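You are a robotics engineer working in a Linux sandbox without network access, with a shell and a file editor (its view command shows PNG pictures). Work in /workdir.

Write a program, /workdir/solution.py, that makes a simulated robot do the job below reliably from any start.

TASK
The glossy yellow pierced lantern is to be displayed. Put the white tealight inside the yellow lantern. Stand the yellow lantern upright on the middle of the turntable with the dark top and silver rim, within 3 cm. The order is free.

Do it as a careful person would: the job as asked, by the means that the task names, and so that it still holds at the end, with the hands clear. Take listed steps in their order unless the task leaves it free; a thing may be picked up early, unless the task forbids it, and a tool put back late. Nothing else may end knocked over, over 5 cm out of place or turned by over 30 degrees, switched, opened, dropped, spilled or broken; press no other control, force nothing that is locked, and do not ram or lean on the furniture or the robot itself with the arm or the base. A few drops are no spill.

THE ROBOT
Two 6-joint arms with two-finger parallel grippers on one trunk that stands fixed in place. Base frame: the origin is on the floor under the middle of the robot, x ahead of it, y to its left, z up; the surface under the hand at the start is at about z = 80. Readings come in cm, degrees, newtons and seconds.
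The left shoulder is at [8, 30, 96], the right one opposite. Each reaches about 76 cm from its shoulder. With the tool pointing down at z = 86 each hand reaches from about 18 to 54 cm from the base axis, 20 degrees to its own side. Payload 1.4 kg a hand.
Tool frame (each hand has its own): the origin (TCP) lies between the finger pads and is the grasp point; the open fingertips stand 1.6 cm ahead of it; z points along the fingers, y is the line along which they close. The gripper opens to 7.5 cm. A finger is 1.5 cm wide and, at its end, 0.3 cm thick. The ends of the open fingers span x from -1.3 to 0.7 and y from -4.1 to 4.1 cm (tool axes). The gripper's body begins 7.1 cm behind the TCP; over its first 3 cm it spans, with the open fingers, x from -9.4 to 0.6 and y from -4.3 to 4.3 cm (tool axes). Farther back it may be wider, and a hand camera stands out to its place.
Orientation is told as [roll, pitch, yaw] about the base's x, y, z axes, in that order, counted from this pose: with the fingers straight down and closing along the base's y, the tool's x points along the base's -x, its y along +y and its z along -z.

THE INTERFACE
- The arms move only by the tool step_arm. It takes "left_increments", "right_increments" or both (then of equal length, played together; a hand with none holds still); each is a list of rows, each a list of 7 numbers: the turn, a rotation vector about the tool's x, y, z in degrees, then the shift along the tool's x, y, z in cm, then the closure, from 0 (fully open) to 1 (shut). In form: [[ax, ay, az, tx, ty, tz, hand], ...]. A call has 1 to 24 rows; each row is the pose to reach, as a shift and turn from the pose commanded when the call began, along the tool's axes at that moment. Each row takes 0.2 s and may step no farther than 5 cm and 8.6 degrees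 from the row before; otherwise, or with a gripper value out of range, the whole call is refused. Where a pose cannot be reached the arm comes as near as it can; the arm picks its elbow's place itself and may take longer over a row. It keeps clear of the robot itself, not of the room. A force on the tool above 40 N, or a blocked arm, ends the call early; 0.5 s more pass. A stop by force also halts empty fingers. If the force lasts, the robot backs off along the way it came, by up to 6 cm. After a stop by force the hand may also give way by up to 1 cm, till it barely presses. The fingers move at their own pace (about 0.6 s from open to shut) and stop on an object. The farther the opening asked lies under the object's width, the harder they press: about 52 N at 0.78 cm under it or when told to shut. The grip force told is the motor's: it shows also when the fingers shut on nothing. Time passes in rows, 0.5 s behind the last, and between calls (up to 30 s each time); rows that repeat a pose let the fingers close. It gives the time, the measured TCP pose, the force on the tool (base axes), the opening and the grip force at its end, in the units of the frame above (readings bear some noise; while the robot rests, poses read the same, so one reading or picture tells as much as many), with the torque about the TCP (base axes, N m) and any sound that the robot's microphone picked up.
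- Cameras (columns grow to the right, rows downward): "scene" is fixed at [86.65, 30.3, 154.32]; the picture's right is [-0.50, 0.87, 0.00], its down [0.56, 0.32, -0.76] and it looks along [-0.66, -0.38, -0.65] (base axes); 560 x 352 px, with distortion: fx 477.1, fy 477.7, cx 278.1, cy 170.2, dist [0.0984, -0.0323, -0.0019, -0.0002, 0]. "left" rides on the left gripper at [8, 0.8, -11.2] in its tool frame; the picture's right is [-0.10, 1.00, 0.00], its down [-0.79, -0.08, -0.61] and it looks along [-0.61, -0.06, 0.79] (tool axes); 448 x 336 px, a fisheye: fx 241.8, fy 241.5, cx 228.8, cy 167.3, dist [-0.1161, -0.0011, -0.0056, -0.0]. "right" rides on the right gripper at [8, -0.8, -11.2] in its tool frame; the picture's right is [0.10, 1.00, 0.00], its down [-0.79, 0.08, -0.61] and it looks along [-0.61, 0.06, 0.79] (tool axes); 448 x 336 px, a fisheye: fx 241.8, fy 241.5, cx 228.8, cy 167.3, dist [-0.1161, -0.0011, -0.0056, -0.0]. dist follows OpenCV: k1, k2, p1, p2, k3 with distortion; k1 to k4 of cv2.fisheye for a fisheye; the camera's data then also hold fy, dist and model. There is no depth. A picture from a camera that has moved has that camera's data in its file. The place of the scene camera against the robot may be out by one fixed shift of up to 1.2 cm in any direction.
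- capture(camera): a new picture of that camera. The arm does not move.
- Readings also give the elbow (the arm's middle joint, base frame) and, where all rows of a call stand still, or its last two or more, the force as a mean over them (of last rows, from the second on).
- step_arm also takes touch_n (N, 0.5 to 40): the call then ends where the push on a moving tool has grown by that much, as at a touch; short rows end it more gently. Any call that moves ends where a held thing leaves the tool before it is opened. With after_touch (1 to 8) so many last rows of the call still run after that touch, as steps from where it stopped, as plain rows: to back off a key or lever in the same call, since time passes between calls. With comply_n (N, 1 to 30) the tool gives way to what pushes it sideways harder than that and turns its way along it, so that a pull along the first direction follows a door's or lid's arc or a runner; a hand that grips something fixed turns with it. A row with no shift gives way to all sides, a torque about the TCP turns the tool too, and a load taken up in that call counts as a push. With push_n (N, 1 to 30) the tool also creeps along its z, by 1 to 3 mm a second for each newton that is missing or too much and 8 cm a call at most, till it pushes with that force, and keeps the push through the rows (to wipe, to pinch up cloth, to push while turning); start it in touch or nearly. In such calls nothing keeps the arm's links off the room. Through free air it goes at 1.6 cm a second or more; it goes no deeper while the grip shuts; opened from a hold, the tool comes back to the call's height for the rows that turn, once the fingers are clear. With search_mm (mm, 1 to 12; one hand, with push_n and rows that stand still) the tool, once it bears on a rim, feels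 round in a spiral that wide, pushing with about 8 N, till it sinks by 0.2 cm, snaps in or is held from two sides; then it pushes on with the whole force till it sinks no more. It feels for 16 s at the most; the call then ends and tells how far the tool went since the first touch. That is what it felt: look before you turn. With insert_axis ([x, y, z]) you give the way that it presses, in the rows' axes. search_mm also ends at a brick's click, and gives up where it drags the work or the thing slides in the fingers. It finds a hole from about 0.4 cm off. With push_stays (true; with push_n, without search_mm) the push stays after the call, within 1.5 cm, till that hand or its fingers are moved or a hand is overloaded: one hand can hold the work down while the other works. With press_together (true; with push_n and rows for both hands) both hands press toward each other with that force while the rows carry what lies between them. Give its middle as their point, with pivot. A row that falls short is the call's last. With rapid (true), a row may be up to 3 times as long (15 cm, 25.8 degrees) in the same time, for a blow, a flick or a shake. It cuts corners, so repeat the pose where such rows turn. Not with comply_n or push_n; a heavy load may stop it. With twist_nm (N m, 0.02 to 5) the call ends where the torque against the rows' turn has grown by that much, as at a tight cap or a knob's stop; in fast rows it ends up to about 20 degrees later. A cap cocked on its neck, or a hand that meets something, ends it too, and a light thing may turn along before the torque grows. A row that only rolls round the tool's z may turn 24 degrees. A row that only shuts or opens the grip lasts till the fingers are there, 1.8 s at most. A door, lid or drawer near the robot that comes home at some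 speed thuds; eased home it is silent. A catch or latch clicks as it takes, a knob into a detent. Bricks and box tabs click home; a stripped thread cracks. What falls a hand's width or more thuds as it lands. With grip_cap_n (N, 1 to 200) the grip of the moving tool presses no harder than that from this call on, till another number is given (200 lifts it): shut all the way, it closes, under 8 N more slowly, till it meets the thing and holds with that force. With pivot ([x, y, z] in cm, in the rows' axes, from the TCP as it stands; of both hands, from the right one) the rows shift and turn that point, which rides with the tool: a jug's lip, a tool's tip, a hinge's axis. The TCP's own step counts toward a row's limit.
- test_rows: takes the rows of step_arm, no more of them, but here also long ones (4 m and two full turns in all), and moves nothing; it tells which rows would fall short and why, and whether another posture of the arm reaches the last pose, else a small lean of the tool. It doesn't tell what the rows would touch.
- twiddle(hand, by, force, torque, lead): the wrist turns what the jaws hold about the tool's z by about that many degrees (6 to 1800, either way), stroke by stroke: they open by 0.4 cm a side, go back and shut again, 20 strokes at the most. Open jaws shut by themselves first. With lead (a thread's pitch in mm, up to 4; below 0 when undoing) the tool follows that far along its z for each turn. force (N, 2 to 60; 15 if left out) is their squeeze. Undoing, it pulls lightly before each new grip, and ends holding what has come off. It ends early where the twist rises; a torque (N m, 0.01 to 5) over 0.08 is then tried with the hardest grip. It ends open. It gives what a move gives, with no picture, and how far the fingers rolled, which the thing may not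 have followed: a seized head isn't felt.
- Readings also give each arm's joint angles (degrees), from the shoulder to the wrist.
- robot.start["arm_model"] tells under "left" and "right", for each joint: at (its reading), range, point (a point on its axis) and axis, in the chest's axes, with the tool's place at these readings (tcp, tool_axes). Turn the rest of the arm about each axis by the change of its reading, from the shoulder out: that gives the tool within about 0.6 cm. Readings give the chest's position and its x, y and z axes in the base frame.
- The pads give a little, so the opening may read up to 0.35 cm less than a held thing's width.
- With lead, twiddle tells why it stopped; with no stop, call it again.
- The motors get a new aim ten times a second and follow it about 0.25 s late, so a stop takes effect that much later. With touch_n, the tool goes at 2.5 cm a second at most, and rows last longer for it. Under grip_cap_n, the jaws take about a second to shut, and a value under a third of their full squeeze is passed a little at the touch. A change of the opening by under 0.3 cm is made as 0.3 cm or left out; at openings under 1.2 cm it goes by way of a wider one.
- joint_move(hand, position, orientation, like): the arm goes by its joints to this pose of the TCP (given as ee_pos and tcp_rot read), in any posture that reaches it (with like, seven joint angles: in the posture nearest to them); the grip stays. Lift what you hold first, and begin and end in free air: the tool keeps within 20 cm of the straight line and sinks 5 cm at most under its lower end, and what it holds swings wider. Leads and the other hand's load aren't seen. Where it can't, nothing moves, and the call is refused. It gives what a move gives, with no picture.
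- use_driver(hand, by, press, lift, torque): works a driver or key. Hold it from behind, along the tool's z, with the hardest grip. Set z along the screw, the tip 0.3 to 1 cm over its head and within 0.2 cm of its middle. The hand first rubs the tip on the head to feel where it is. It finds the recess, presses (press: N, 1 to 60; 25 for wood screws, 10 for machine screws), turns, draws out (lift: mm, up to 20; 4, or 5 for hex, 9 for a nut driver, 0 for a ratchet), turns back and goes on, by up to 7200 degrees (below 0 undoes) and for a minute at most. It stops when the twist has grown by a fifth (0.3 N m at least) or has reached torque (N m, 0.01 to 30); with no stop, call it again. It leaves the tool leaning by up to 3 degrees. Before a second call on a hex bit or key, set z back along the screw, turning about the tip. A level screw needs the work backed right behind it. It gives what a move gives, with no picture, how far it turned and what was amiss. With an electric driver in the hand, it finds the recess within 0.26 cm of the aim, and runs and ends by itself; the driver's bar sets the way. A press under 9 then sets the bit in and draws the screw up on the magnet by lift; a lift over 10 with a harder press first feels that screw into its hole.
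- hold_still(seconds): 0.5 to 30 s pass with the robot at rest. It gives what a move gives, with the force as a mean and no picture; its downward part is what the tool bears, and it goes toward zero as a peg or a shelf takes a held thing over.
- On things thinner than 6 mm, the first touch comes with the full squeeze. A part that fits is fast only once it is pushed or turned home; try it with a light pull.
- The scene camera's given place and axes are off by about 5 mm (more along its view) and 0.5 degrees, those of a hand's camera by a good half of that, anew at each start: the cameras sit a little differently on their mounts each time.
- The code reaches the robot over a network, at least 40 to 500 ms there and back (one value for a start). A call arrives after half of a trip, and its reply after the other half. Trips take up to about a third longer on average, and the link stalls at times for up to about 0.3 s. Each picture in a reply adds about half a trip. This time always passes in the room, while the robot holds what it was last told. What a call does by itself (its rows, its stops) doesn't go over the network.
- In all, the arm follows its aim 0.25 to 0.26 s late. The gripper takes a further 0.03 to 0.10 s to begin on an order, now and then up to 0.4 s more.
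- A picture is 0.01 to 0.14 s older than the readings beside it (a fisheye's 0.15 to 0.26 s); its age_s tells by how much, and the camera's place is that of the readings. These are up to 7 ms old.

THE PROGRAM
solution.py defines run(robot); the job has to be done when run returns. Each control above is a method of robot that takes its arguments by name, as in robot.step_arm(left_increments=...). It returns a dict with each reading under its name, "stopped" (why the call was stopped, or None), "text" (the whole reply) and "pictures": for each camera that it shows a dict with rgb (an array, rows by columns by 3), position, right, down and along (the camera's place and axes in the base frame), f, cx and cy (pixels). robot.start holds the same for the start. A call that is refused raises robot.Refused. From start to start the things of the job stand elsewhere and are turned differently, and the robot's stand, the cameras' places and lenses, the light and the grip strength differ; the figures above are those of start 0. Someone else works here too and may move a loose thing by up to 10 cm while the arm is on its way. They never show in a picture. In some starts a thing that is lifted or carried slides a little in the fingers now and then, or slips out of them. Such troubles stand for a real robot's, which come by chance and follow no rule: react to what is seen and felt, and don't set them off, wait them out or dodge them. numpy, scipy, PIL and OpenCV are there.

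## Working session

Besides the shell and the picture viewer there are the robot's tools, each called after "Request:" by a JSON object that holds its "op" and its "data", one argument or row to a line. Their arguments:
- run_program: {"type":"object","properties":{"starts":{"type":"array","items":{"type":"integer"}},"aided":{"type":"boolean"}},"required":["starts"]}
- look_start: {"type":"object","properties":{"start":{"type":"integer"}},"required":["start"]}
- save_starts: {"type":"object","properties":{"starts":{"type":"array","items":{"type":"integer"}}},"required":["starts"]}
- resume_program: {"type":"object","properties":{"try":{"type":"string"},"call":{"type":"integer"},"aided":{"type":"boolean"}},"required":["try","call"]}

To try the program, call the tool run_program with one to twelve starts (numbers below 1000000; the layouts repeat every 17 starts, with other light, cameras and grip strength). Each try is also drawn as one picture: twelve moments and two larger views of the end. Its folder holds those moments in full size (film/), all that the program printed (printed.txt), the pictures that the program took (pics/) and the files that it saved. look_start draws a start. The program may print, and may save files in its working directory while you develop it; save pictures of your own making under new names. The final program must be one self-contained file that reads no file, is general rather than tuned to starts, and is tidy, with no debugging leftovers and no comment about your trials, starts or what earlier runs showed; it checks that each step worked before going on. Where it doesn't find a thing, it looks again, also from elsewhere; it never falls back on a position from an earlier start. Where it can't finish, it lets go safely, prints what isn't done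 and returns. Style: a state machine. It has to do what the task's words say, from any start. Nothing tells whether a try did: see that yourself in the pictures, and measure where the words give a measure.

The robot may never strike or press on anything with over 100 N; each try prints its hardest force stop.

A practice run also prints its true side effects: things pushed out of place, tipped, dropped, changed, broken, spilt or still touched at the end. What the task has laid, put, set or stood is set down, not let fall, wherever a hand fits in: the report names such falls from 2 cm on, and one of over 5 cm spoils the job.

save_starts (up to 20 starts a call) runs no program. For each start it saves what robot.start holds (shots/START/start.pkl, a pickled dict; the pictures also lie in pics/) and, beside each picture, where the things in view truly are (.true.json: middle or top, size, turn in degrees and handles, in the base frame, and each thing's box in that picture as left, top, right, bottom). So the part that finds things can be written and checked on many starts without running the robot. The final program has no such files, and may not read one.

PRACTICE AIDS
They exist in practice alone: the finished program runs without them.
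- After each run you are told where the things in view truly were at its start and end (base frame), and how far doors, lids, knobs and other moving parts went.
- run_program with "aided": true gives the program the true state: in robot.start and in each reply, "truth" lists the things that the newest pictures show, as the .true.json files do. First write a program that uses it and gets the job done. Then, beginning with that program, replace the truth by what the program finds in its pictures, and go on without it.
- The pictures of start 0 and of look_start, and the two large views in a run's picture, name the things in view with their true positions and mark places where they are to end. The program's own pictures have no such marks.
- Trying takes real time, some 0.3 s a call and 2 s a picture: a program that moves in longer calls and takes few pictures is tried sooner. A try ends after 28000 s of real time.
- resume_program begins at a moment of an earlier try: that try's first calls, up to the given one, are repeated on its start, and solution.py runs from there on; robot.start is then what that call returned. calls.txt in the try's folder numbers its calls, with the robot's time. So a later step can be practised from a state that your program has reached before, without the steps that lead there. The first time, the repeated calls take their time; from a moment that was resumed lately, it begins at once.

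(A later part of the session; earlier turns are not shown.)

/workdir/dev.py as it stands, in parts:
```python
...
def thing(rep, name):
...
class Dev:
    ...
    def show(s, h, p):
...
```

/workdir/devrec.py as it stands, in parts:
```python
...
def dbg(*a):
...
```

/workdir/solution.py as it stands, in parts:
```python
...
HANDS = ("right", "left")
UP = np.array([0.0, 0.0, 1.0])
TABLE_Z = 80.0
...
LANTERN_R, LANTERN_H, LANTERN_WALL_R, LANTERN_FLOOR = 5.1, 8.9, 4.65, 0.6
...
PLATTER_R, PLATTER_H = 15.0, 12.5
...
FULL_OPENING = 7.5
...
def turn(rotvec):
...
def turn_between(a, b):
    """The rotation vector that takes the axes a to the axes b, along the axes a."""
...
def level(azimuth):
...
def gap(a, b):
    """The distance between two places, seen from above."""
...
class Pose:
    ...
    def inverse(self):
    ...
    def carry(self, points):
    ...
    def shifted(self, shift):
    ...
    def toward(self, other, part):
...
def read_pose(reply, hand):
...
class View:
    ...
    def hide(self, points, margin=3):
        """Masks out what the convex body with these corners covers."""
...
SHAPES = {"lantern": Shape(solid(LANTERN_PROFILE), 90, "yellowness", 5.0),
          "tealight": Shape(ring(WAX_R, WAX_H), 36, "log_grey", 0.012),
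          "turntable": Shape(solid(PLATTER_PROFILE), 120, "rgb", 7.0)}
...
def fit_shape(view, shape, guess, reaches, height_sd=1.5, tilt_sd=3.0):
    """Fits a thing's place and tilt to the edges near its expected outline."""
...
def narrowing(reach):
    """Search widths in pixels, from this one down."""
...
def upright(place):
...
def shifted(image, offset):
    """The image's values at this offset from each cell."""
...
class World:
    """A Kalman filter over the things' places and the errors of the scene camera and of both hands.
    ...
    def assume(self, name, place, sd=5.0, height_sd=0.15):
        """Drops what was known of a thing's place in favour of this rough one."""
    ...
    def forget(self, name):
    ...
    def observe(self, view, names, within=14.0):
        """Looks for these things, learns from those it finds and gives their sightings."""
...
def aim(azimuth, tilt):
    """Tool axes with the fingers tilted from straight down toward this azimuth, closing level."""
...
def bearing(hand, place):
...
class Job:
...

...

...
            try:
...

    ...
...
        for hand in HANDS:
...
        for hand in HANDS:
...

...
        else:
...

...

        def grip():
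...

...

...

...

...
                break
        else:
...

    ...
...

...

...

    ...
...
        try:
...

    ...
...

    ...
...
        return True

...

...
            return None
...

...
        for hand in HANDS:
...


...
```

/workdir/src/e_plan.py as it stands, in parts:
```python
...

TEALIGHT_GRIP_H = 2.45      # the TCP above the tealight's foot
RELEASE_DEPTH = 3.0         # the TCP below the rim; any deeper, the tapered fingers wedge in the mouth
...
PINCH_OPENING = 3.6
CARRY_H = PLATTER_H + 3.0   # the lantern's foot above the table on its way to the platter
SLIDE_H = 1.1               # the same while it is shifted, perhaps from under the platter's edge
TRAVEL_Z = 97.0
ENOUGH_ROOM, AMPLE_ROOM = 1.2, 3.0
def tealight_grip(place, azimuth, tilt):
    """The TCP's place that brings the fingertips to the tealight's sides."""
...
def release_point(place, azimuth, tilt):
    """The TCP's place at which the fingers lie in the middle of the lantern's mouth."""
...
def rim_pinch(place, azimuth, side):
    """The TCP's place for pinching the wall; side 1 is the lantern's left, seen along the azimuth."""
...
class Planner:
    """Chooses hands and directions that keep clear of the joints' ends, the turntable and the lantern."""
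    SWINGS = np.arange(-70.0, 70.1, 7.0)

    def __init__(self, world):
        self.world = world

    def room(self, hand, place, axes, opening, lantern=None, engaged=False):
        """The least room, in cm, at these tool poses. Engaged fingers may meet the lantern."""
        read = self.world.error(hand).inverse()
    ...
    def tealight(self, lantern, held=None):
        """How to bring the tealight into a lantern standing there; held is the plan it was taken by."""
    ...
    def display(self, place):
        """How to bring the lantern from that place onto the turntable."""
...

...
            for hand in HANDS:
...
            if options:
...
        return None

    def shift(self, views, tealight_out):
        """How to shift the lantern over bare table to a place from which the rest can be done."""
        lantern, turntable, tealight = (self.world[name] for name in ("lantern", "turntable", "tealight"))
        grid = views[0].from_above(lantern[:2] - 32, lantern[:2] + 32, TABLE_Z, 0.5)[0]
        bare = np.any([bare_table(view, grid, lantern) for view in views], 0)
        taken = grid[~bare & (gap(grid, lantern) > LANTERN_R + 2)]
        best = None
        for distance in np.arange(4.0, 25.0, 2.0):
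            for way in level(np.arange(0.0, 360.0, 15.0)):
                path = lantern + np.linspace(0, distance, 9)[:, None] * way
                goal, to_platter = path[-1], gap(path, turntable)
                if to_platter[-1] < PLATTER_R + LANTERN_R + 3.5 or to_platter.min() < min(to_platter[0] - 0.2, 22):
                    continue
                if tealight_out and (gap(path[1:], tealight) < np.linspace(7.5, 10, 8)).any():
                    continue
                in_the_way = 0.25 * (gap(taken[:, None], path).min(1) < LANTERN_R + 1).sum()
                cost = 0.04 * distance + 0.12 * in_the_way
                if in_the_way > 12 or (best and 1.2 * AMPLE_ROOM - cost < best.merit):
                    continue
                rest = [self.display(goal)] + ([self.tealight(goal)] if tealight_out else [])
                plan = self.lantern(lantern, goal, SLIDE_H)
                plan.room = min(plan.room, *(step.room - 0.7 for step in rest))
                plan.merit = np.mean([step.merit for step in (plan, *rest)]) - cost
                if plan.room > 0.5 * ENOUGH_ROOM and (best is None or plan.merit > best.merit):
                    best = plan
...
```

```bash
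cd /workdir && cat > src/f_hands.py <<'E'
# ---------------------------------------------------------------- moving and looking

class Mishap(Exception):
    """A step did not go as planned."""


class Hands:
    """Moves the hands to true poses, with their errors as learnt so far, and takes pictures."""
    MAX_ROWS = 24
    FAST, CARRYING, GENTLE = 3.5, 2.0, 0.8      # cm a row

    def __init__(self, robot, world):
        self.robot, self.world, self.reply = robot, world, robot.start
        self.closure = {hand: 0.0 for hand in HANDS}
        self.held_width = {hand: None for hand in HANDS}

    def pose(self, hand):
        return read_pose(self.reply, hand) @ self.world.error(hand)

    def width(self, hand):
        return self.reply[hand + "_gripper_width"]

    def upward_force(self, hand):
        return self.reply[hand + "_force"][2]

    def holds(self, hand):
        wanted = self.held_width[hand]
        return wanted is not None and wanted[0] < self.width(hand) < wanted[1]

    def look(self, camera, names=(), hidden=None):
        """Takes a picture and learns from the named things in it; hidden are the corners of a held thing."""
        view = self.world.view(self.robot.capture(camera=camera)["pictures"][camera], camera, self.reply)
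        if hidden is not None:
            view.hide(hidden)
        return view, self.world.observe(view, names)

    def _step(self, hand, rows, **options):
        rows = [[*map(float, row), self.closure[hand]] for row in rows]
        self.reply = self.robot.step_arm(**{hand + "_increments": rows}, **options)
        if self.held_width[hand] and not self.holds(hand):
            raise Mishap("what the hand held has slipped out")
        if self.reply["stopped"]:
            raise Mishap(f"the arm was stopped: {self.reply['stopped']}")

    def move(self, hand, *waypoints, pace=FAST):
        """Goes through these poses along straight lines, easing in and out."""
        error = self.world.error(hand).inverse()
        corners = [read_pose(self.reply, hand)] + [pose @ error for pose in waypoints]
        path = []
        for a, b in zip(corners, corners[1:]):
            count = max(np.linalg.norm(b.p - a.p) / pace, np.linalg.norm(turn_between(a.R, b.R)) / 5.5)
            count = int(np.ceil(1.3 * count + 1e-6))
            parts = np.arange(1, count + 1) / count
            path += [a.toward(b, part - 0.3 * np.sin(2 * np.pi * part) / (2 * np.pi)) for part in parts]
        origin = corners[0]
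        for first in range(0, len(path), self.MAX_ROWS):
            piece = path[first:first + self.MAX_ROWS]
            self._step(hand, [np.r_[turn_between(origin.R, pose.R), (pose.p - origin.p) @ origin.R] for pose in piece])
            origin = piece[-1]

    def settle(self, hand, target, within=0.25, pace=GENTLE):
        """Goes to a pose and corrects what the soft joints leave over; gives the remaining miss."""
        for _ in range(3):
            self.move(hand, target, pace=pace)
            now = self.pose(hand)
            miss = np.linalg.norm(now.p - target.p)
            if miss < within and np.linalg.norm(turn_between(now.R, target.R)) < 2:
                break
        return miss

    def travel(self, hand, target, height=TRAVEL_Z, pace=FAST):
        """Goes up, over and down to a pose."""
        now = self.pose(hand)
        corners = [pose.shifted(max(height - pose.p[2], 0) * UP) for pose in (now, target)]
        self.move(hand, *corners, target, pace=pace)
        self.move(hand, target, pace=pace)

    def rise(self, hand, height, pace=CARRYING):
        now = self.pose(hand)
        if now.p[2] < height:
            self.move(hand, now.shifted((height - now.p[2]) * UP), pace=pace)

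    def open(self, hand, width):
        self.held_width[hand] = None
        self.closure[hand] = float(np.clip(1 - width / FULL_OPENING, 0, 1))
        self._step(hand, np.zeros((3, 6)))

    def grip(self, hand, force, widths):
        """Shuts the fingers and tells whether they have met something of such a width."""
        self.closure[hand] = 1.0
        self._step(hand, np.zeros((5, 6)), grip_cap_n=force)
        if widths[0] < self.width(hand) < widths[1]:
            self.held_width[hand] = widths
        return self.holds(hand)

    def set_down(self, hand, target):
        """Lowers a held thing toward this pose and a little beyond, until the ground bears it."""
        self.settle(hand, target.shifted(2.0 * UP), within=0.5)
        self.move(hand, target.shifted(1.0 * UP), pace=0.4)
        free = self.upward_force(hand)
        for _ in range(10):
            before = self.pose(hand)
            self.move(hand, Pose(np.r_[target.p[:2], before.p[2] - 0.35], target.R), pace=0.25)
            height = self.pose(hand).p[2] - target.p[2]
            if height < -0.9 or self.upward_force(hand) - free > (4.0 if height < 0.6 else 9.0):
                break


E
cat > src/g_job.py <<'E'
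# ---------------------------------------------------------------- the job

class State(Enum):
    SURVEY = auto()
    CHOOSE = auto()
    TAKE_TEALIGHT = auto()
    PUT_TEALIGHT = auto()
    CHECK_TEALIGHT = auto()
    TAKE_LANTERN = auto()
    PUT_LANTERN = auto()
    CHECK_LANTERN = auto()
    RECOVER = auto()
    GIVE_UP = auto()
    DONE = auto()


class Job:
    """The state machine. Each state is a method of the same name that gives the next state."""
    MAX_VISITS = 14
    TEALIGHT_FORCE, TEALIGHT_WIDTHS = 15.0, (3.2, 4.1)
    WALL_FORCE, WALL_WIDTHS = 35.0, (0.2, 1.4)
    ON_MIDDLE = 1.8

    # Where the right hand looks from, mirrored for the left: x, y, z, azimuth, tilt. It rests at the first.
    VIEWPOINTS = [(32, -30, 106, 5, 22), (36, -16, 108, 20, 26), (42, -32, 104, -5, 20), (30, -44, 104, -20, 20),
                  (24, -26, 98, 10, 12), (46, -18, 108, 25, 30)]

    def __init__(self, robot):
        self.world = World(robot.start)
        self.hands = Hands(robot, self.world)
        self.planner = Planner(self.world)
        self.refused = robot.Refused
        self.views = []
        self.plan = None
        self.taken_at = None
        self.tealight_inside = False
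        self.lantern_displayed = False
        self.trouble = "a step did not work out"

    def run(self):
        state, visits = State.SURVEY, Counter()
        while state is not State.DONE:
            visits[state] += 1
            if visits[state] > self.MAX_VISITS:
                state = State.GIVE_UP
            try:
                state = getattr(self, state.name.lower())()
            except (Mishap, self.refused) as mishap:
                self.trouble = str(mishap)
                print(f"{state.name}: {mishap}")
                state = State.RECOVER

    # ---- states

    def survey(self):
        """Clears the view and finds the things, from further viewpoints where one is missing."""
        names = ["turntable", "lantern"] + ([] if self.tealight_inside else ["tealight"])
        for hand in HANDS:
            self.go_to_viewpoint(hand, 0)
        self.views, seen = [], set()
        for camera in ("scene", *HANDS):
            seen |= self.search(camera, names)
        for hand in HANDS:
            for viewpoint in range(1, len(self.VIEWPOINTS)):
                if not seen.issuperset(names):
                    self.go_to_viewpoint(hand, viewpoint)
                    seen |= self.search(hand, names) | self.search("scene", names)
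                    if "tealight" in set(names) - seen and "lantern" in seen and viewpoint == 1 and self.see_inside():
                        self.tealight_inside = True
                        names.remove("tealight")
            self.go_to_viewpoint(hand, 0)
        if seen.issuperset(names):
            return State.CHOOSE
        self.trouble = "could not find the " + " and the ".join(set(names) - seen)
        return State.GIVE_UP

    def choose(self):
        """Plans the next step; where the lantern stands badly for it, plans to shift the lantern first."""
        lantern = self.world["lantern"]
        if self.tealight_inside:
            self.plan, state = self.planner.display(lantern), State.TAKE_LANTERN
        else:
            self.plan, state = self.planner.tealight(lantern), State.TAKE_TEALIGHT
        if self.plan.room >= ENOUGH_ROOM + 0.5:
            return state
        shift = self.planner.shift(self.views, not self.tealight_inside)
        if shift and shift.room > self.plan.room - 0.3:
            self.plan, state = shift, State.TAKE_LANTERN
        if self.plan.room > 0:
            return state
        self.trouble = "the things stand where the hands cannot work on them"
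        return State.GIVE_UP

    def take_tealight(self):
        plan = self.plan
        axes = aim(plan.take, plan.tilt)

        def grip():
            return Pose(tealight_grip(self.world["tealight"], plan.take, plan.tilt), axes)

        self.prepare(plan.hand, FULL_OPENING)
        if not self.approach(plan.hand, "tealight", grip, heights=(11.0, 4.0)):
            return State.CHOOSE
        if not self.hands.grip(plan.hand, self.TEALIGHT_FORCE, self.TEALIGHT_WIDTHS):
            raise Mishap("the fingers did not close on the tealight")
        self.taken_at = self.hands.pose(plan.hand)
        self.hands.rise(plan.hand, self.taken_at.p[2] + 2.5, Hands.GENTLE)
        return State.PUT_TEALIGHT

    def put_tealight(self):
        hand, held = self.plan.hand, self.plan
        for _ in range(4):
            plan = self.planner.tealight(self.world["lantern"], held)
            if plan.room < 0.4:
                raise Mishap("the hand no longer fits over the lantern")

            def release():
                return Pose(release_point(self.world["lantern"], plan.put, plan.tilt), aim(plan.put, plan.tilt))

            if self.approach(hand, "lantern", release, heights=(10.0, 6.0), pace=Hands.CARRYING):
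                break
        else:
            raise Mishap("the lantern does not stay where it was seen")
        self.hands.open(hand, self.hands.width(hand) + 0.45)
        self.hands.open(hand, 2.2)
        if self.hands.width(hand) > 3.0:
            raise Mishap("the tealight is still between the fingers")
        self.hands.rise(hand, self.hands.pose(hand).p[2] + 6.0, Hands.GENTLE)
        return State.CHECK_TEALIGHT

    def check_tealight(self):
        self.tealight_inside = self.see_inside()
        self.world.forget("tealight")
        return State.SURVEY

    def take_lantern(self):
        plan = self.plan
        axes = aim(plan.take, plan.tilt)

        def pinch():
            return Pose(rim_pinch(self.world["lantern"], plan.take, plan.side), axes)

        self.prepare(plan.hand, PINCH_OPENING)
        if not self.approach(plan.hand, "lantern", pinch, heights=(9.0, 4.5)):
            return State.CHOOSE
        if not self.hands.grip(plan.hand, self.WALL_FORCE, self.WALL_WIDTHS):
            raise Mishap("the fingers did not close on the lantern's wall")
        self.taken_at = self.hands.pose(plan.hand)
        return State.PUT_LANTERN

    def put_lantern(self):
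        plan, hand = self.plan, self.plan.hand
        displaying = plan.goal[2] > TABLE_Z + PLATTER_H / 2
        in_hand = self.lantern_in_hand(hand, self.taken_at.inverse() @ upright(self.world["lantern"]))
        start = self.hands.pose(hand) @ in_hand

        def tool(foot, lift=0.0):
            return Pose(foot + lift * UP, turn((plan.put - plan.take) * UP)) @ in_hand.inverse()

        height = TABLE_Z + (CARRY_H if displaying else SLIDE_H)
        self.hands.settle(hand, upright(start.p + SLIDE_H * UP) @ in_hand.inverse(), within=0.4)
        in_hand = self.lantern_in_hand(hand, in_hand)
        if displaying:
            self.hands.settle(hand, upright([*start.p[:2], height]) @ in_hand.inverse(), 0.8, Hands.CARRYING)
            in_hand = self.lantern_in_hand(hand, in_hand)
        self.hands.move(hand, tool(plan.goal, height - plan.goal[2]), pace=Hands.CARRYING)
        if displaying:
            self.hands.look(hand, ["turntable"], (self.hands.pose(hand) @ in_hand).carry(SHAPES["lantern"].points))
            plan.goal = self.world["turntable"] + PLATTER_H * UP
        in_hand = self.lantern_in_hand(hand, in_hand)
        self.hands.set_down(hand, tool(plan.goal))
        self.world.assume("lantern", np.r_[(self.hands.pose(hand) @ in_hand).p[:2], plan.goal[2]], sd=1.0)
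        self.hands.open(hand, 2.6)
        self.hands.rise(hand, plan.goal[2] + LANTERN_H + 4.5, Hands.GENTLE)
        return State.CHECK_LANTERN if displaying else State.SURVEY

    def check_lantern(self):
        hand = self.plan.hand
        self.hands.look(hand, ["turntable", "lantern"])
        self.tealight_inside = self.see_inside() is not False
        self.go_to_viewpoint(hand, 0)
        self.hands.look(hand, ["turntable", "lantern"])
        self.hands.look("scene", ["turntable", "lantern"])
        self.lantern_displayed = gap(self.world["lantern"], self.world["turntable"]) < self.ON_MIDDLE
        return State.DONE if self.lantern_displayed else State.SURVEY

    def recover(self):
        self.let_go()
        return State.SURVEY

    def give_up(self):
        try:
            self.let_go()
        except (Mishap, self.refused) as mishap:
            print(f"Could not clear the hands: {mishap}")
        undone = [text for done, text in ((self.tealight_inside, "the tealight is not in the lantern"),
                                          (self.lantern_displayed, "the lantern is not on the turntable's middle"))
                  if not done]
        print(f"Not done: {'; '.join(undone)} ({self.trouble}).")
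        return State.DONE

    # ---- their parts

    def safe_height(self):
        return max(TRAVEL_Z, self.world["lantern"][2] + LANTERN_H + 4.0)

    def go_to_viewpoint(self, hand, number):
        x, y, z, azimuth, tilt = self.VIEWPOINTS[number]
        mirror = 1 if hand == "right" else -1
        target = Pose(np.array([x, mirror * y, z], float), aim(mirror * azimuth, tilt))
        if np.linalg.norm(self.hands.pose(hand).p - target.p) > 2:
            self.hands.travel(hand, target, self.safe_height())

    def search(self, camera, names):
        """Looks for these things and gives the names of those found. The tealight is too small for the scene camera."""
        view, found = self.hands.look(camera, [name for name in names if camera != "scene" or name != "tealight"])
        self.views.append(view)
        return set(found)

    def prepare(self, hand, opening):
        for other in HANDS:
            if other != hand:
                self.go_to_viewpoint(other, 0)
        if abs(self.hands.width(hand) - opening) > 0.3:
            self.hands.open(hand, opening)

    def approach(self, hand, name, target, heights, pace=Hands.FAST):
        """Comes down onto a thing, looking at it on the way. Tells whether it lay where the plan took it to be."""
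        planned = self.world[name]
        self.hands.travel(hand, target().shifted(heights[0] * UP), self.safe_height(), pace)
        for height in heights:
            if height != heights[0]:
                self.hands.settle(hand, target().shifted(height * UP), within=0.5, pace=Hands.CARRYING)
            if name not in self.hands.look(hand, [name])[1]:
                raise Mishap(f"the {name} is not where it was")
            if gap(self.world[name], planned) > 2.5:
                return False
        self.hands.settle(hand, target().shifted(2.0 * UP), within=0.35)
        self.hands.move(hand, target().shifted(0.8 * UP), pace=0.5)
        if self.hands.settle(hand, target(), within=0.2, pace=0.4) > 0.8:
            raise Mishap(f"the hand could not get down to the {name}")
        return True

    def lantern_in_hand(self, hand, expected):
        """How the held lantern lies in the hand now, as the hand's camera shows it."""
        view, _ = self.hands.look(hand)
        tool = self.hands.pose(hand)
        seen = fit_shape(view, SHAPES["lantern"], tool @ expected, narrowing(20), tilt_sd=10.0)
        return tool.inverse() @ seen.pose if seen.matched > 0.3 else expected

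    def see_inside(self):
        """Whether a look from above shows the tealight in the lantern; None where no hand gets such a look."""
        lantern = self.world["lantern"]
        lookout = self.planner.lookout(lantern)
        if lookout is None:
            return None
        hand, pose = lookout
        self.prepare(hand, self.hands.width(hand))
        self.hands.travel(hand, pose, self.safe_height())
        view, found = self.hands.look(hand, ["lantern"])
        pale, shown = pale_area_inside(view, self.world["lantern"])
        return bool(pale > 2.0) if found and shown > 8.0 else None

    def let_go(self):
        """Puts what a hand still holds back where it was taken, and draws the hands up."""
        for hand in HANDS:
            if self.hands.holds(hand):
                if gap(self.hands.pose(hand).p, self.taken_at.p) > 1.5:
                    self.hands.travel(hand, self.taken_at.shifted(3.0 * UP), self.hands.pose(hand).p[2], Hands.CARRYING)
                self.hands.set_down(hand, self.taken_at)
            self.hands.open(hand, self.hands.width(hand) + 1.5)
            self.hands.rise(hand, self.safe_height())


def run(robot):
    Job(robot).run()
E
python3 - <<'E'
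s=open('src/e_plan.py').read()
s=s.replace('''    def shift(self, views''','''    def lookout(self, lantern):
        """A hand and a pose from which its camera sees the lantern's floor, or None."""
        for tilt in (16, 20, 24, 28):
            options = []
            for hand in HANDS:
                azimuth = bearing(hand, lantern) + self.SWINGS
                axes, slant = aim(azimuth, tilt), np.radians(tilt + 7)
                eye = lantern + 26.0 * UP - 24.0 * np.tan(slant) * level(azimuth)
                place = eye - axes @ self.world.mount[hand].p
                room = self.room(hand, place, axes, FULL_OPENING, lantern)
                options += [(min(r, AMPLE_ROOM) - 0.02 * abs(swing), hand, Pose(p, R))
                            for r, swing, p, R in zip(room, self.SWINGS, place, axes) if r > ENOUGH_ROOM]
            if options:
                return max(options, key=lambda option: option[0])[1:]
        return None

    def shift(self, views''')
open('src/e_plan.py','w').write(s)
E
cat > devjob.py <<'E'

# ================= development hooks
def _wrap(cls, name, show):
    f = getattr(cls, name)
    def g(self, *a, **k):
        r = f(self, *a, **k); show(self, r, *a, **k); return r
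    setattr(cls, name, g)
def _state(name):
    f = getattr(Job, name)
    def g(self):
        dbg('==', name.upper())
        try: return f(self)
        except Exception as e:
            dbg('== EXC', repr(e)); raise
    setattr(Job, name, g)
for _s in State:
    if _s is not State.DONE: _state(_s.name.lower())
_wrap(Job, 'choose', lambda s, r: dbg('== plan', s.plan, r))
_wrap(Hands, 'look', lambda s, r, c, *a, **k: dbg('     saw', *[f"{n} {s.world[n]} {f.matched:.2f}/{f.in_view:.2f};" for n, f in r[1].items()], 'err', s.world[c]))
_wrap(Hands, 'move', lambda s, r, h, *w, **k: dbg('     miss', s.pose(h).p - w[-1].p, turn_between(w[-1].R, s.pose(h).R)))
def _lih(s, r, h, e):
    P = s.hands.pose(h) @ r
    dbg('== in_hand', 'same' if r is e else '', r.p, 'mid', P.carry([0, 0, 4.5]), 'lean', np.degrees(P.R[:2, 2]))
_wrap(Job, 'lantern_in_hand', _lih)
_pai = pale_area_inside
def pale_area_inside(*a):
    r = _pai(*a); dbg('== pale', np.array(r)); return r
E
cat > build.sh <<'E'
#!/bin/sh
cd /workdir
if [ "$1" = final ]; then cat src/[a-z]_*.py > solution.py; else cat src/[a-z]_*.py devrec.py devjob.py > solution.py; fi
python3 -m py_compile solution.py && wc -l solution.py
E
chmod +x build.sh && ./build.sh
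```

```text
1192 solution.py
```

Request:
{"op": "run_program", "data": {
  "starts": [3,9],
  "aided": true
}}

```text
start 3: the program ran to its end; ended at 344 s after 213 calls; force stops 0; side effects: lantern tipped; lantern was dropped, not set down; pierced lantern was let fall 8 cm into its place; picture: runs/007_start3/film.png
truly, at the start (base frame, cm): tealight middle [47.9, -28.5, 80.8], turned -33.0 degrees; pierced lantern middle [46.1, -11.1, 84.5], turned -131.0 degrees; top of the turntable top [52.0, 15.0, 92.5], turned -90.0 degrees; turntable platter middle [52.0, 15.0, 91.9], turned to -0.0 degrees (shut 0.0, open 90.0); turntable base middle [52.0, 15.0, 85.1], turned -90.0 degrees; rolling pin middle [63.5, -19.0, 82.8], turned -90.0 degrees; bisque test tile middle [62.0, -47.0, 80.4], turned -90.0 degrees; stirring stick middle [40.0, -61.0, 80.2], turned -92.0 degrees; liner brush middle [48.3, -61.0, 80.5], turned -89.0 degrees; mop brush middle [45.0, -61.0, 80.5], turned -92.0 degrees; bisque test tile middle [62.0, -57.0, 80.4], turned -90.0 degrees; round brush middle [51.6, -61.0, 80.5], turned -86.0 degrees; cut-out clay disc middle [73.0, -18.0, 80.9], turned -90.0 degrees; cut-out clay disc middle [75.0, -20.0, 80.9], turned -90.0 degrees; pierced leather-hard cup middle [77.0, -35.0, 84.5], turned -50.0 degrees; scrap dish middle [75.0, -18.0, 81.8], turned -90.0 degrees
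truly, at the end (base frame, cm): tealight middle [52.9, -12.2, 81.7], turned -59.0 degrees; pierced lantern middle [53.3, -13.0, 85.0], turned 130.0 degrees; top of the turntable top [52.0, 15.0, 92.5], turned -90.0 degrees; turntable platter middle [52.0, 15.0, 91.9], turned to -0.0 degrees (shut 0.0, open 90.0); turntable base middle [52.0, 15.0, 85.1], turned -90.0 degrees; rolling pin middle [63.5, -19.0, 82.8], turned -90.0 degrees; stirring stick middle [40.0, -61.0, 80.2], turned -92.0 degrees; bisque test tile middle [62.0, -47.0, 80.4], turned -90.0 degrees; mop brush middle [45.0, -61.0, 80.5], turned -92.0 degrees; liner brush middle [48.3, -61.0, 80.5], turned -89.0 degrees; wooden rib middle [68.0, 37.3, 80.3], turned -20.0 degrees
truly, parts that move: turntable platter turns from 0 (shut) to 90 (open) degrees: -0 at the start, -0 to -0 on the way, -0 at the end
PUT_LANTERN: what the hand held has slipped out
TAKE_LANTERN: the lantern is not where it was
TAKE_LANTERN: the lantern is not where it was
TAKE_LANTERN: the lantern is not where it was
TAKE_LANTERN: the lantern is not where it was
TAKE_LANTERN: the lantern is not where it was
TAKE_LANTERN: the lantern is not where it was
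TAKE_LANTERN: the lantern is not where it was
TAKE_LANTERN: the lantern is not where it was
TAKE_LANTERN: the lantern is not where it was
TAKE_LANTERN: the lantern is not where it was
Not done: the lantern is not on the turntable's middle (the lantern is not where it was).

start 9: the program ran to its end; ended at 175 s after 113 calls; force stops 0; side effects: none; picture: runs/007_start9/film.png
truly, at the start (base frame, cm): tealight middle [39.3, -38.1, 80.8], turned 11.0 degrees; pierced lantern middle [48.3, -8.4, 84.5], turned 91.0 degrees; top of the turntable top [52.0, 10.0, 92.5], turned -90.0 degrees; turntable platter middle [52.0, 10.0, 91.9], turned to -0.0 degrees (shut 0.0, open 90.0); turntable base middle [52.0, 10.0, 85.1], turned -90.0 degrees; rolling pin middle [63.5, -24.0, 82.8], turned -90.0 degrees; wooden rib middle [68.0, 32.3, 80.3], turned -20.0 degrees; bisque test tile middle [62.0, -52.0, 80.4], turned -90.0 degrees; large ball of soft clay middle [70.0, 16.0, 83.4]; stirring stick middle [40.0, -66.0, 80.2], turned -92.0 degrees; scrap dish middle [75.0, -23.0, 81.8], turned -90.0 degrees; cordless drill middle [70.8, 49.9, 89.3], turned 10.0 degrees; clay board middle [70.5, 10.0, 80.6], turned -88.0 degrees; drill direction selector middle [71.8, 50.5, 93.2], slid to 0.4 (shut -0.4, open 0.4); pierced leather-hard cup middle [77.0, -40.0, 84.5], turned -50.0 degrees; liner brush middle [48.3, -66.0, 80.5], turned -89.0 degrees
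truly, at the end (base frame, cm): tealight middle [51.9, 11.4, 93.9], turned 99.0 degrees; pierced lantern middle [51.8, 10.5, 97.0], turned 135.0 degrees; top of the turntable top [52.0, 10.0, 92.5], turned -90.0 degrees; turntable platter middle [52.0, 10.0, 91.9], turned to 0.2 degrees (shut 0.0, open 90.0); turntable base middle [52.0, 10.0, 85.1], turned -90.0 degrees; rolling pin middle [63.5, -24.0, 82.8], turned -90.0 degrees; wooden rib middle [68.0, 32.3, 80.3], turned -20.0 degrees; bisque test tile middle [62.0, -52.0, 80.4], turned -90.0 degrees; stirring stick middle [40.0, -66.0, 80.2], turned -92.0 degrees
truly, parts that move: turntable platter turns from 0 (shut) to 90 (open) degrees: -0 at the start, -0.1 to 0.2 on the way, 0.2 at the end; drill direction selector slides from -4 (shut) to 4 (open) mm: 4 at the start, 4 to 4 on the way, 4 at the end; drill trigger slides from 0 (shut) to 8 (open) mm: -0 at the start, -0 to -0 on the way, -0 at the end; drill clutch ring turns from 0 (shut) to 320 (open) degrees: 320.4 at the start, 320.4 to 320.4 on the way, 320.4 at the end
```

```bash
cd /workdir && grep -n "==" runs/007_start3/dev.txt | head -30 | cut -c1-200; awk '/== TAKE_LANTERN/{c++} c==1' runs/007_start3/dev.txt | head -64 | cut -c1-250
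```

```text
1:== SURVEY
16:== CHOOSE
17:== plan Plan(hand='right', tilt=20, take=np.float64(1.9489660031329126), put=np.float64(24.983092508137634), room=np.float64(3.4324035072519816), merit=np.float64(3.6), side=0, goal=None) State.TAK
18:== TAKE_TEALIGHT
40:== PUT_TEALIGHT
61:== CHECK_TEALIGHT
68:== pale [13.12 27.72]
69:== SURVEY
80:== CHOOSE
81:== plan Plan(hand='left', tilt=44, take=np.float64(-67.0395861160331), put=np.float64(-18.05018028131653), room=np.float64(1.957731892356577), merit=np.float64(1.608705081592235), side=-1, goal=arr
82:== TAKE_LANTERN
101:== PUT_LANTERN
104:== in_hand  [5.06 5.09 5.09] mid [ 45.19 -10.92  84.47] lean [-4.93  1.13]
113:== in_hand  [4.62 5.48 5.71] mid [ 45.7  -11.17  85.03] lean [-3.03  2.01]
115:== EXC Mishap('what the hand held has slipped out')
116:== RECOVER
119:== SURVEY
130:== CHOOSE
131:== plan Plan(hand='right', tilt=20, take=np.float64(21.696396498147443), put=np.float64(29.74364046118687), room=np.float64(2.2527789558661366), merit=np.float64(2.774028425726376), side=-1, goal=
132:== TAKE_LANTERN
139:== EXC Mishap('the lantern is not where it was')
140:== RECOVER
145:== SURVEY
156:== CHOOSE
157:== plan Plan(hand='right', tilt=20, take=np.float64(21.75236019571364), put=np.float64(29.80540671497671), room=np.float64(2.249147572986632), merit=np.float64(2.7720311651426477), side=-1, goal=a
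158:== TAKE_LANTERN
174:== EXC Mishap('the lantern is not where it was')
175:== RECOVER
180:== SURVEY
191:== CHOOSE
== TAKE_LANTERN
38 l 3 [0.   0.   0.   0.52]  -> [32.05, 29.99, 106.22] [-0.1, -22.5, -5.0] F [0.1, -0.7, 0.5] w 3.59 0.0   t 53.3 tea[47.0, -10.3, 81.4]/0 lan[46.2, -11.0, 84.5]/0
39 l 19 [ -8.68 -42.42  13.36   0.52]  -> [41.57, -13.17, 98.27] [3.9, -45.2, -70.7] F [-2.6, 2.8, 0.4] w 3.59 0.0   t 57.8 tea[47.0, -10.3, 81.4]/0 lan[46.2, -11.0, 84.5]/0
     miss [0.17 0.26 1.  ] [-0.67 -0.55  0.12]
40 l 1 [ 0.58 -0.3   0.83  0.52]  -> [41.39, -13.61, 97.25] [3.7, -44.9, -71.0] F [-6.5, 8.2, -1.9] w 3.59 0.0   t 58.6 tea[47.0, -10.3, 81.4]/0 lan[46.2, -11.0, 84.5]/0
     miss [-0.01 -0.18 -0.02] [-0.27 -0.24  0.36]
41 capture left log 41 tea[47.0, -10.3, 81.4]/0 lan[46.2, -11.0, 84.5]/0
     saw lantern [ 45.41 -11.29  79.9 ] 0.60/0.68; err [ 0.48  1.22 -2.88  1.54 -0.3  -0.05]
42 l 3 [2.57 0.01 3.35 0.52]  -> [41.81, -14.07, 93.28] [3.4, -45.2, -71.0] F [1.2, -1.0, 2.1] w 3.59 0.1   t 60.2 tea[47.0, -10.3, 81.4]/0 lan[46.2, -11.0, 84.5]/0
     miss [ 0.03 -0.02  0.21] [-0.14 -0.07 -0.1 ]
43 capture left log 43 tea[47.0, -10.3, 81.4]/0 lan[46.2, -11.0, 84.5]/0
     saw lantern [ 45.44 -11.26  79.9 ] 0.69/0.79; err [ 0.34  1.49 -2.83  1.47 -0.45  0.  ]
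44 l 5 [2.02 0.05 1.82 0.52]  -> [41.65, -14.04, 90.53] [2.8, -45.4, -71.0] F [-0.9, -0.3, 1.9] w 3.59 0.1   t 62.3 tea[47.0, -10.3, 81.4]/0 lan[46.2, -11.0, 84.5]/0
     miss [-0.27 -0.15 -0.03] [ 0.32  0.03 -0.05]
45 l 4 [0.87 0.26 0.79 0.52]  -> [41.9, -14.02, 89.43] [2.9, -45.4, -71.1] F [-0.6, -0.7, 1.5] w 3.59 0.0   t 63.7 tea[47.0, -10.3, 81.4]/0 lan[46.2, -11.0, 84.5]/0
     miss [-0.01 -0.13  0.07] [0.29 0.03 0.02]
46 l 3 [0.7  0.03 0.52 0.52]  -> [41.91, -13.94, 88.59] [3.4, -45.5, -71.4] F [0.5, -0.6, 2.5] w 3.59 0.0   t 65.0 tea[47.0, -10.3, 81.4]/0 lan[46.2, -11.0, 84.5]/0
     miss [ 0.   -0.05  0.02] [ 0.01 -0.1   0.22]
47 l 5 [0. 0. 0. 1.] {'grip_cap_n': 35.0} -> [41.72, -13.87, 88.26] [2.7, -45.4, -71.0] F [-1.3, 1.4, 0.8] w 0.9 31.9   t 67.7 tea[46.7, -10.1, 81.7]/3 lan[45.9, -10.9, 84.7]/3
== PUT_LANTERN
48 capture left log 48 tea[46.7, -10.1, 81.7]/3 lan[45.9, -10.9, 84.7]/3
     saw err [ 0.34  1.49 -2.83  1.47 -0.45  0.  ]
== in_hand  [5.06 5.09 5.09] mid [ 45.19 -10.92  84.47] lean [-4.93  1.13]
49 l 3 [-1.23  0.66 -0.63  1.  ]  -> [42.18, -13.52, 88.51] [-3.3, -41.1, -66.8] F [-10.3, 8.5, -2.9] w 0.88 31.7   t 69.3 tea[46.6, -9.4, 81.7]/4 lan[46.1, -10.4, 84.7]/4
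     miss [-0.28  0.54 -1.06] [-0.    1.46 -0.19]
50 l 3 [-1.15  0.01 -0.45  1.  ]  -> [42.34, -13.8, 89.12] [-3.5, -41.6, -66.5] F [-1.0, 1.2, -2.3] w 0.8 29.7   t 71.1 tea[47.0, -10.0, 82.0]/1 lan[46.6, -11.0, 85.0]/1
     miss [-0.12  0.25 -0.46] [ 0.02  0.95 -0.39]
51 l 1 [-0.51 -0.01 -0.19  1.  ]  -> [42.27, -13.91, 89.27] [-3.6, -41.8, -66.6] F [4.1, -3.8, -1.0] w 0.8 29.9   t 72.0 tea[47.0, -10.1, 82.1]/1 lan[46.6, -11.1, 85.1]/1
     miss [-0.18  0.13 -0.32] [ 0.2   0.76 -0.29]
52 capture left log 52 tea[47.0, -10.1, 82.1]/1 lan[46.6, -11.1, 85.1]/1
     saw err [ 0.34  1.49 -2.83  1.47 -0.45  0.  ]
== in_hand  [4.62 5.48 5.71] mid [ 45.7  -11.17  85.03] lean [-3.03  2.01]
53 l 10 [-10.05  -0.6  -11.18   1.  ]  -> [42.58, -14.26, 102.89] [-4.2, -42.7, -66.7] F [-0.6, 1.4, -0.5] w 0.0 0.0 stopped in row 8 (left hand): the held thing left the tool; the commanded pose is now the measured one ["left hand out of reach, appr
== EXC Mishap('what the hand held has slipped out')
== RECOVER
54 r 3 [0.   0.   0.   0.49]  -> [32.17, -29.32, 106.28] [0.2, -23.5, 4.0] F [0.0, 0.2, 0.0] w 3.78 0.1   t 76.7 tea[52.3, -11.5, 81.8]/165 lan[52.6, -12.2, 85.1]/86
55 l 3 [0.  0.  0.  0.8]  -> [42.61, -14.29, 102.56] [-4.3, -42.4, -66.6] F [2.5, -1.5, 1.5] w 1.49 0.1   t 78.1 tea[52.1, -11.2, 81.7]/177 lan[52.0, -11.3, 85.1]/86
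== SURVEY
56 l 19 [ 30.17   6.73 -33.62   0.8 ]  -> [33.48, 30.15, 106.3] [1.0, -23.0, -7.9] F [1.1, -1.1, -0.2] w 1.49 0.0   t 82.5 tea[52.2, -11.1, 81.8]/174 lan[52.4, -11.2, 85.1]/82
     miss [ 0.08 -0.11 -0.28] [ 0.44  0.48 -0.16]
57 l 1 [-0.02  0.1  -0.31  0.8 ]  -> [33.36, 30.28, 106.63] [1.3, -23.5, -8.2] F [-0.6, -0.9, -2.0] w 1.49 0.0   t 83.4 tea[52.2, -11.1, 81.8]/174 lan[52.4, -11.2, 85.1]/82
     miss [-0.03  0.03  0.03] [ 0.28 -0.04  0.11]
58 capture scene log 58 tea[52.2, -11.1, 81.8]/174 lan[52.4, -11.2, 85.1]/82
     saw turntable [51.12 15.04 80.09] 0.61/0.63; lantern [ 52.   -11.6   79.91] 0.50/1.00; err [-0.08  0.27 -0.26  0.37 -0.33 -0.5 ]
59 capture right log 59 tea[52.2, -11.1, 81.8]/174 lan[52.4, -11.2, 85.1]/82
     saw turntable [51.12 15.07 80.18] 0.95/1.00; lantern [ 51.77 -11.75  79.69] 0.56/1.00; err [-0.99  1.93 -0.75  0.73 -0.29 -0.14]
60 capture left log 60 tea[52.2, -11.1, 81.8]/174 lan[52.4, -11.2, 85.1]/82
     saw lantern [ 51.87 -11.75  79.69] 0.59/1.00; err [-0.51  2.13 -2.65  1.51 -0.29  0.01]
== CHOOSE
== plan Plan(hand='right', tilt=20, take=np.float64(21.696396498147443), put=np.float64(29.74364046118687), room=np.float64(2.2527789558661366), merit=np.float64(2.774028425726376), side=-1, goal=array([44.94, -7.75, 79.69])) State.TAKE_LANTERN
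```

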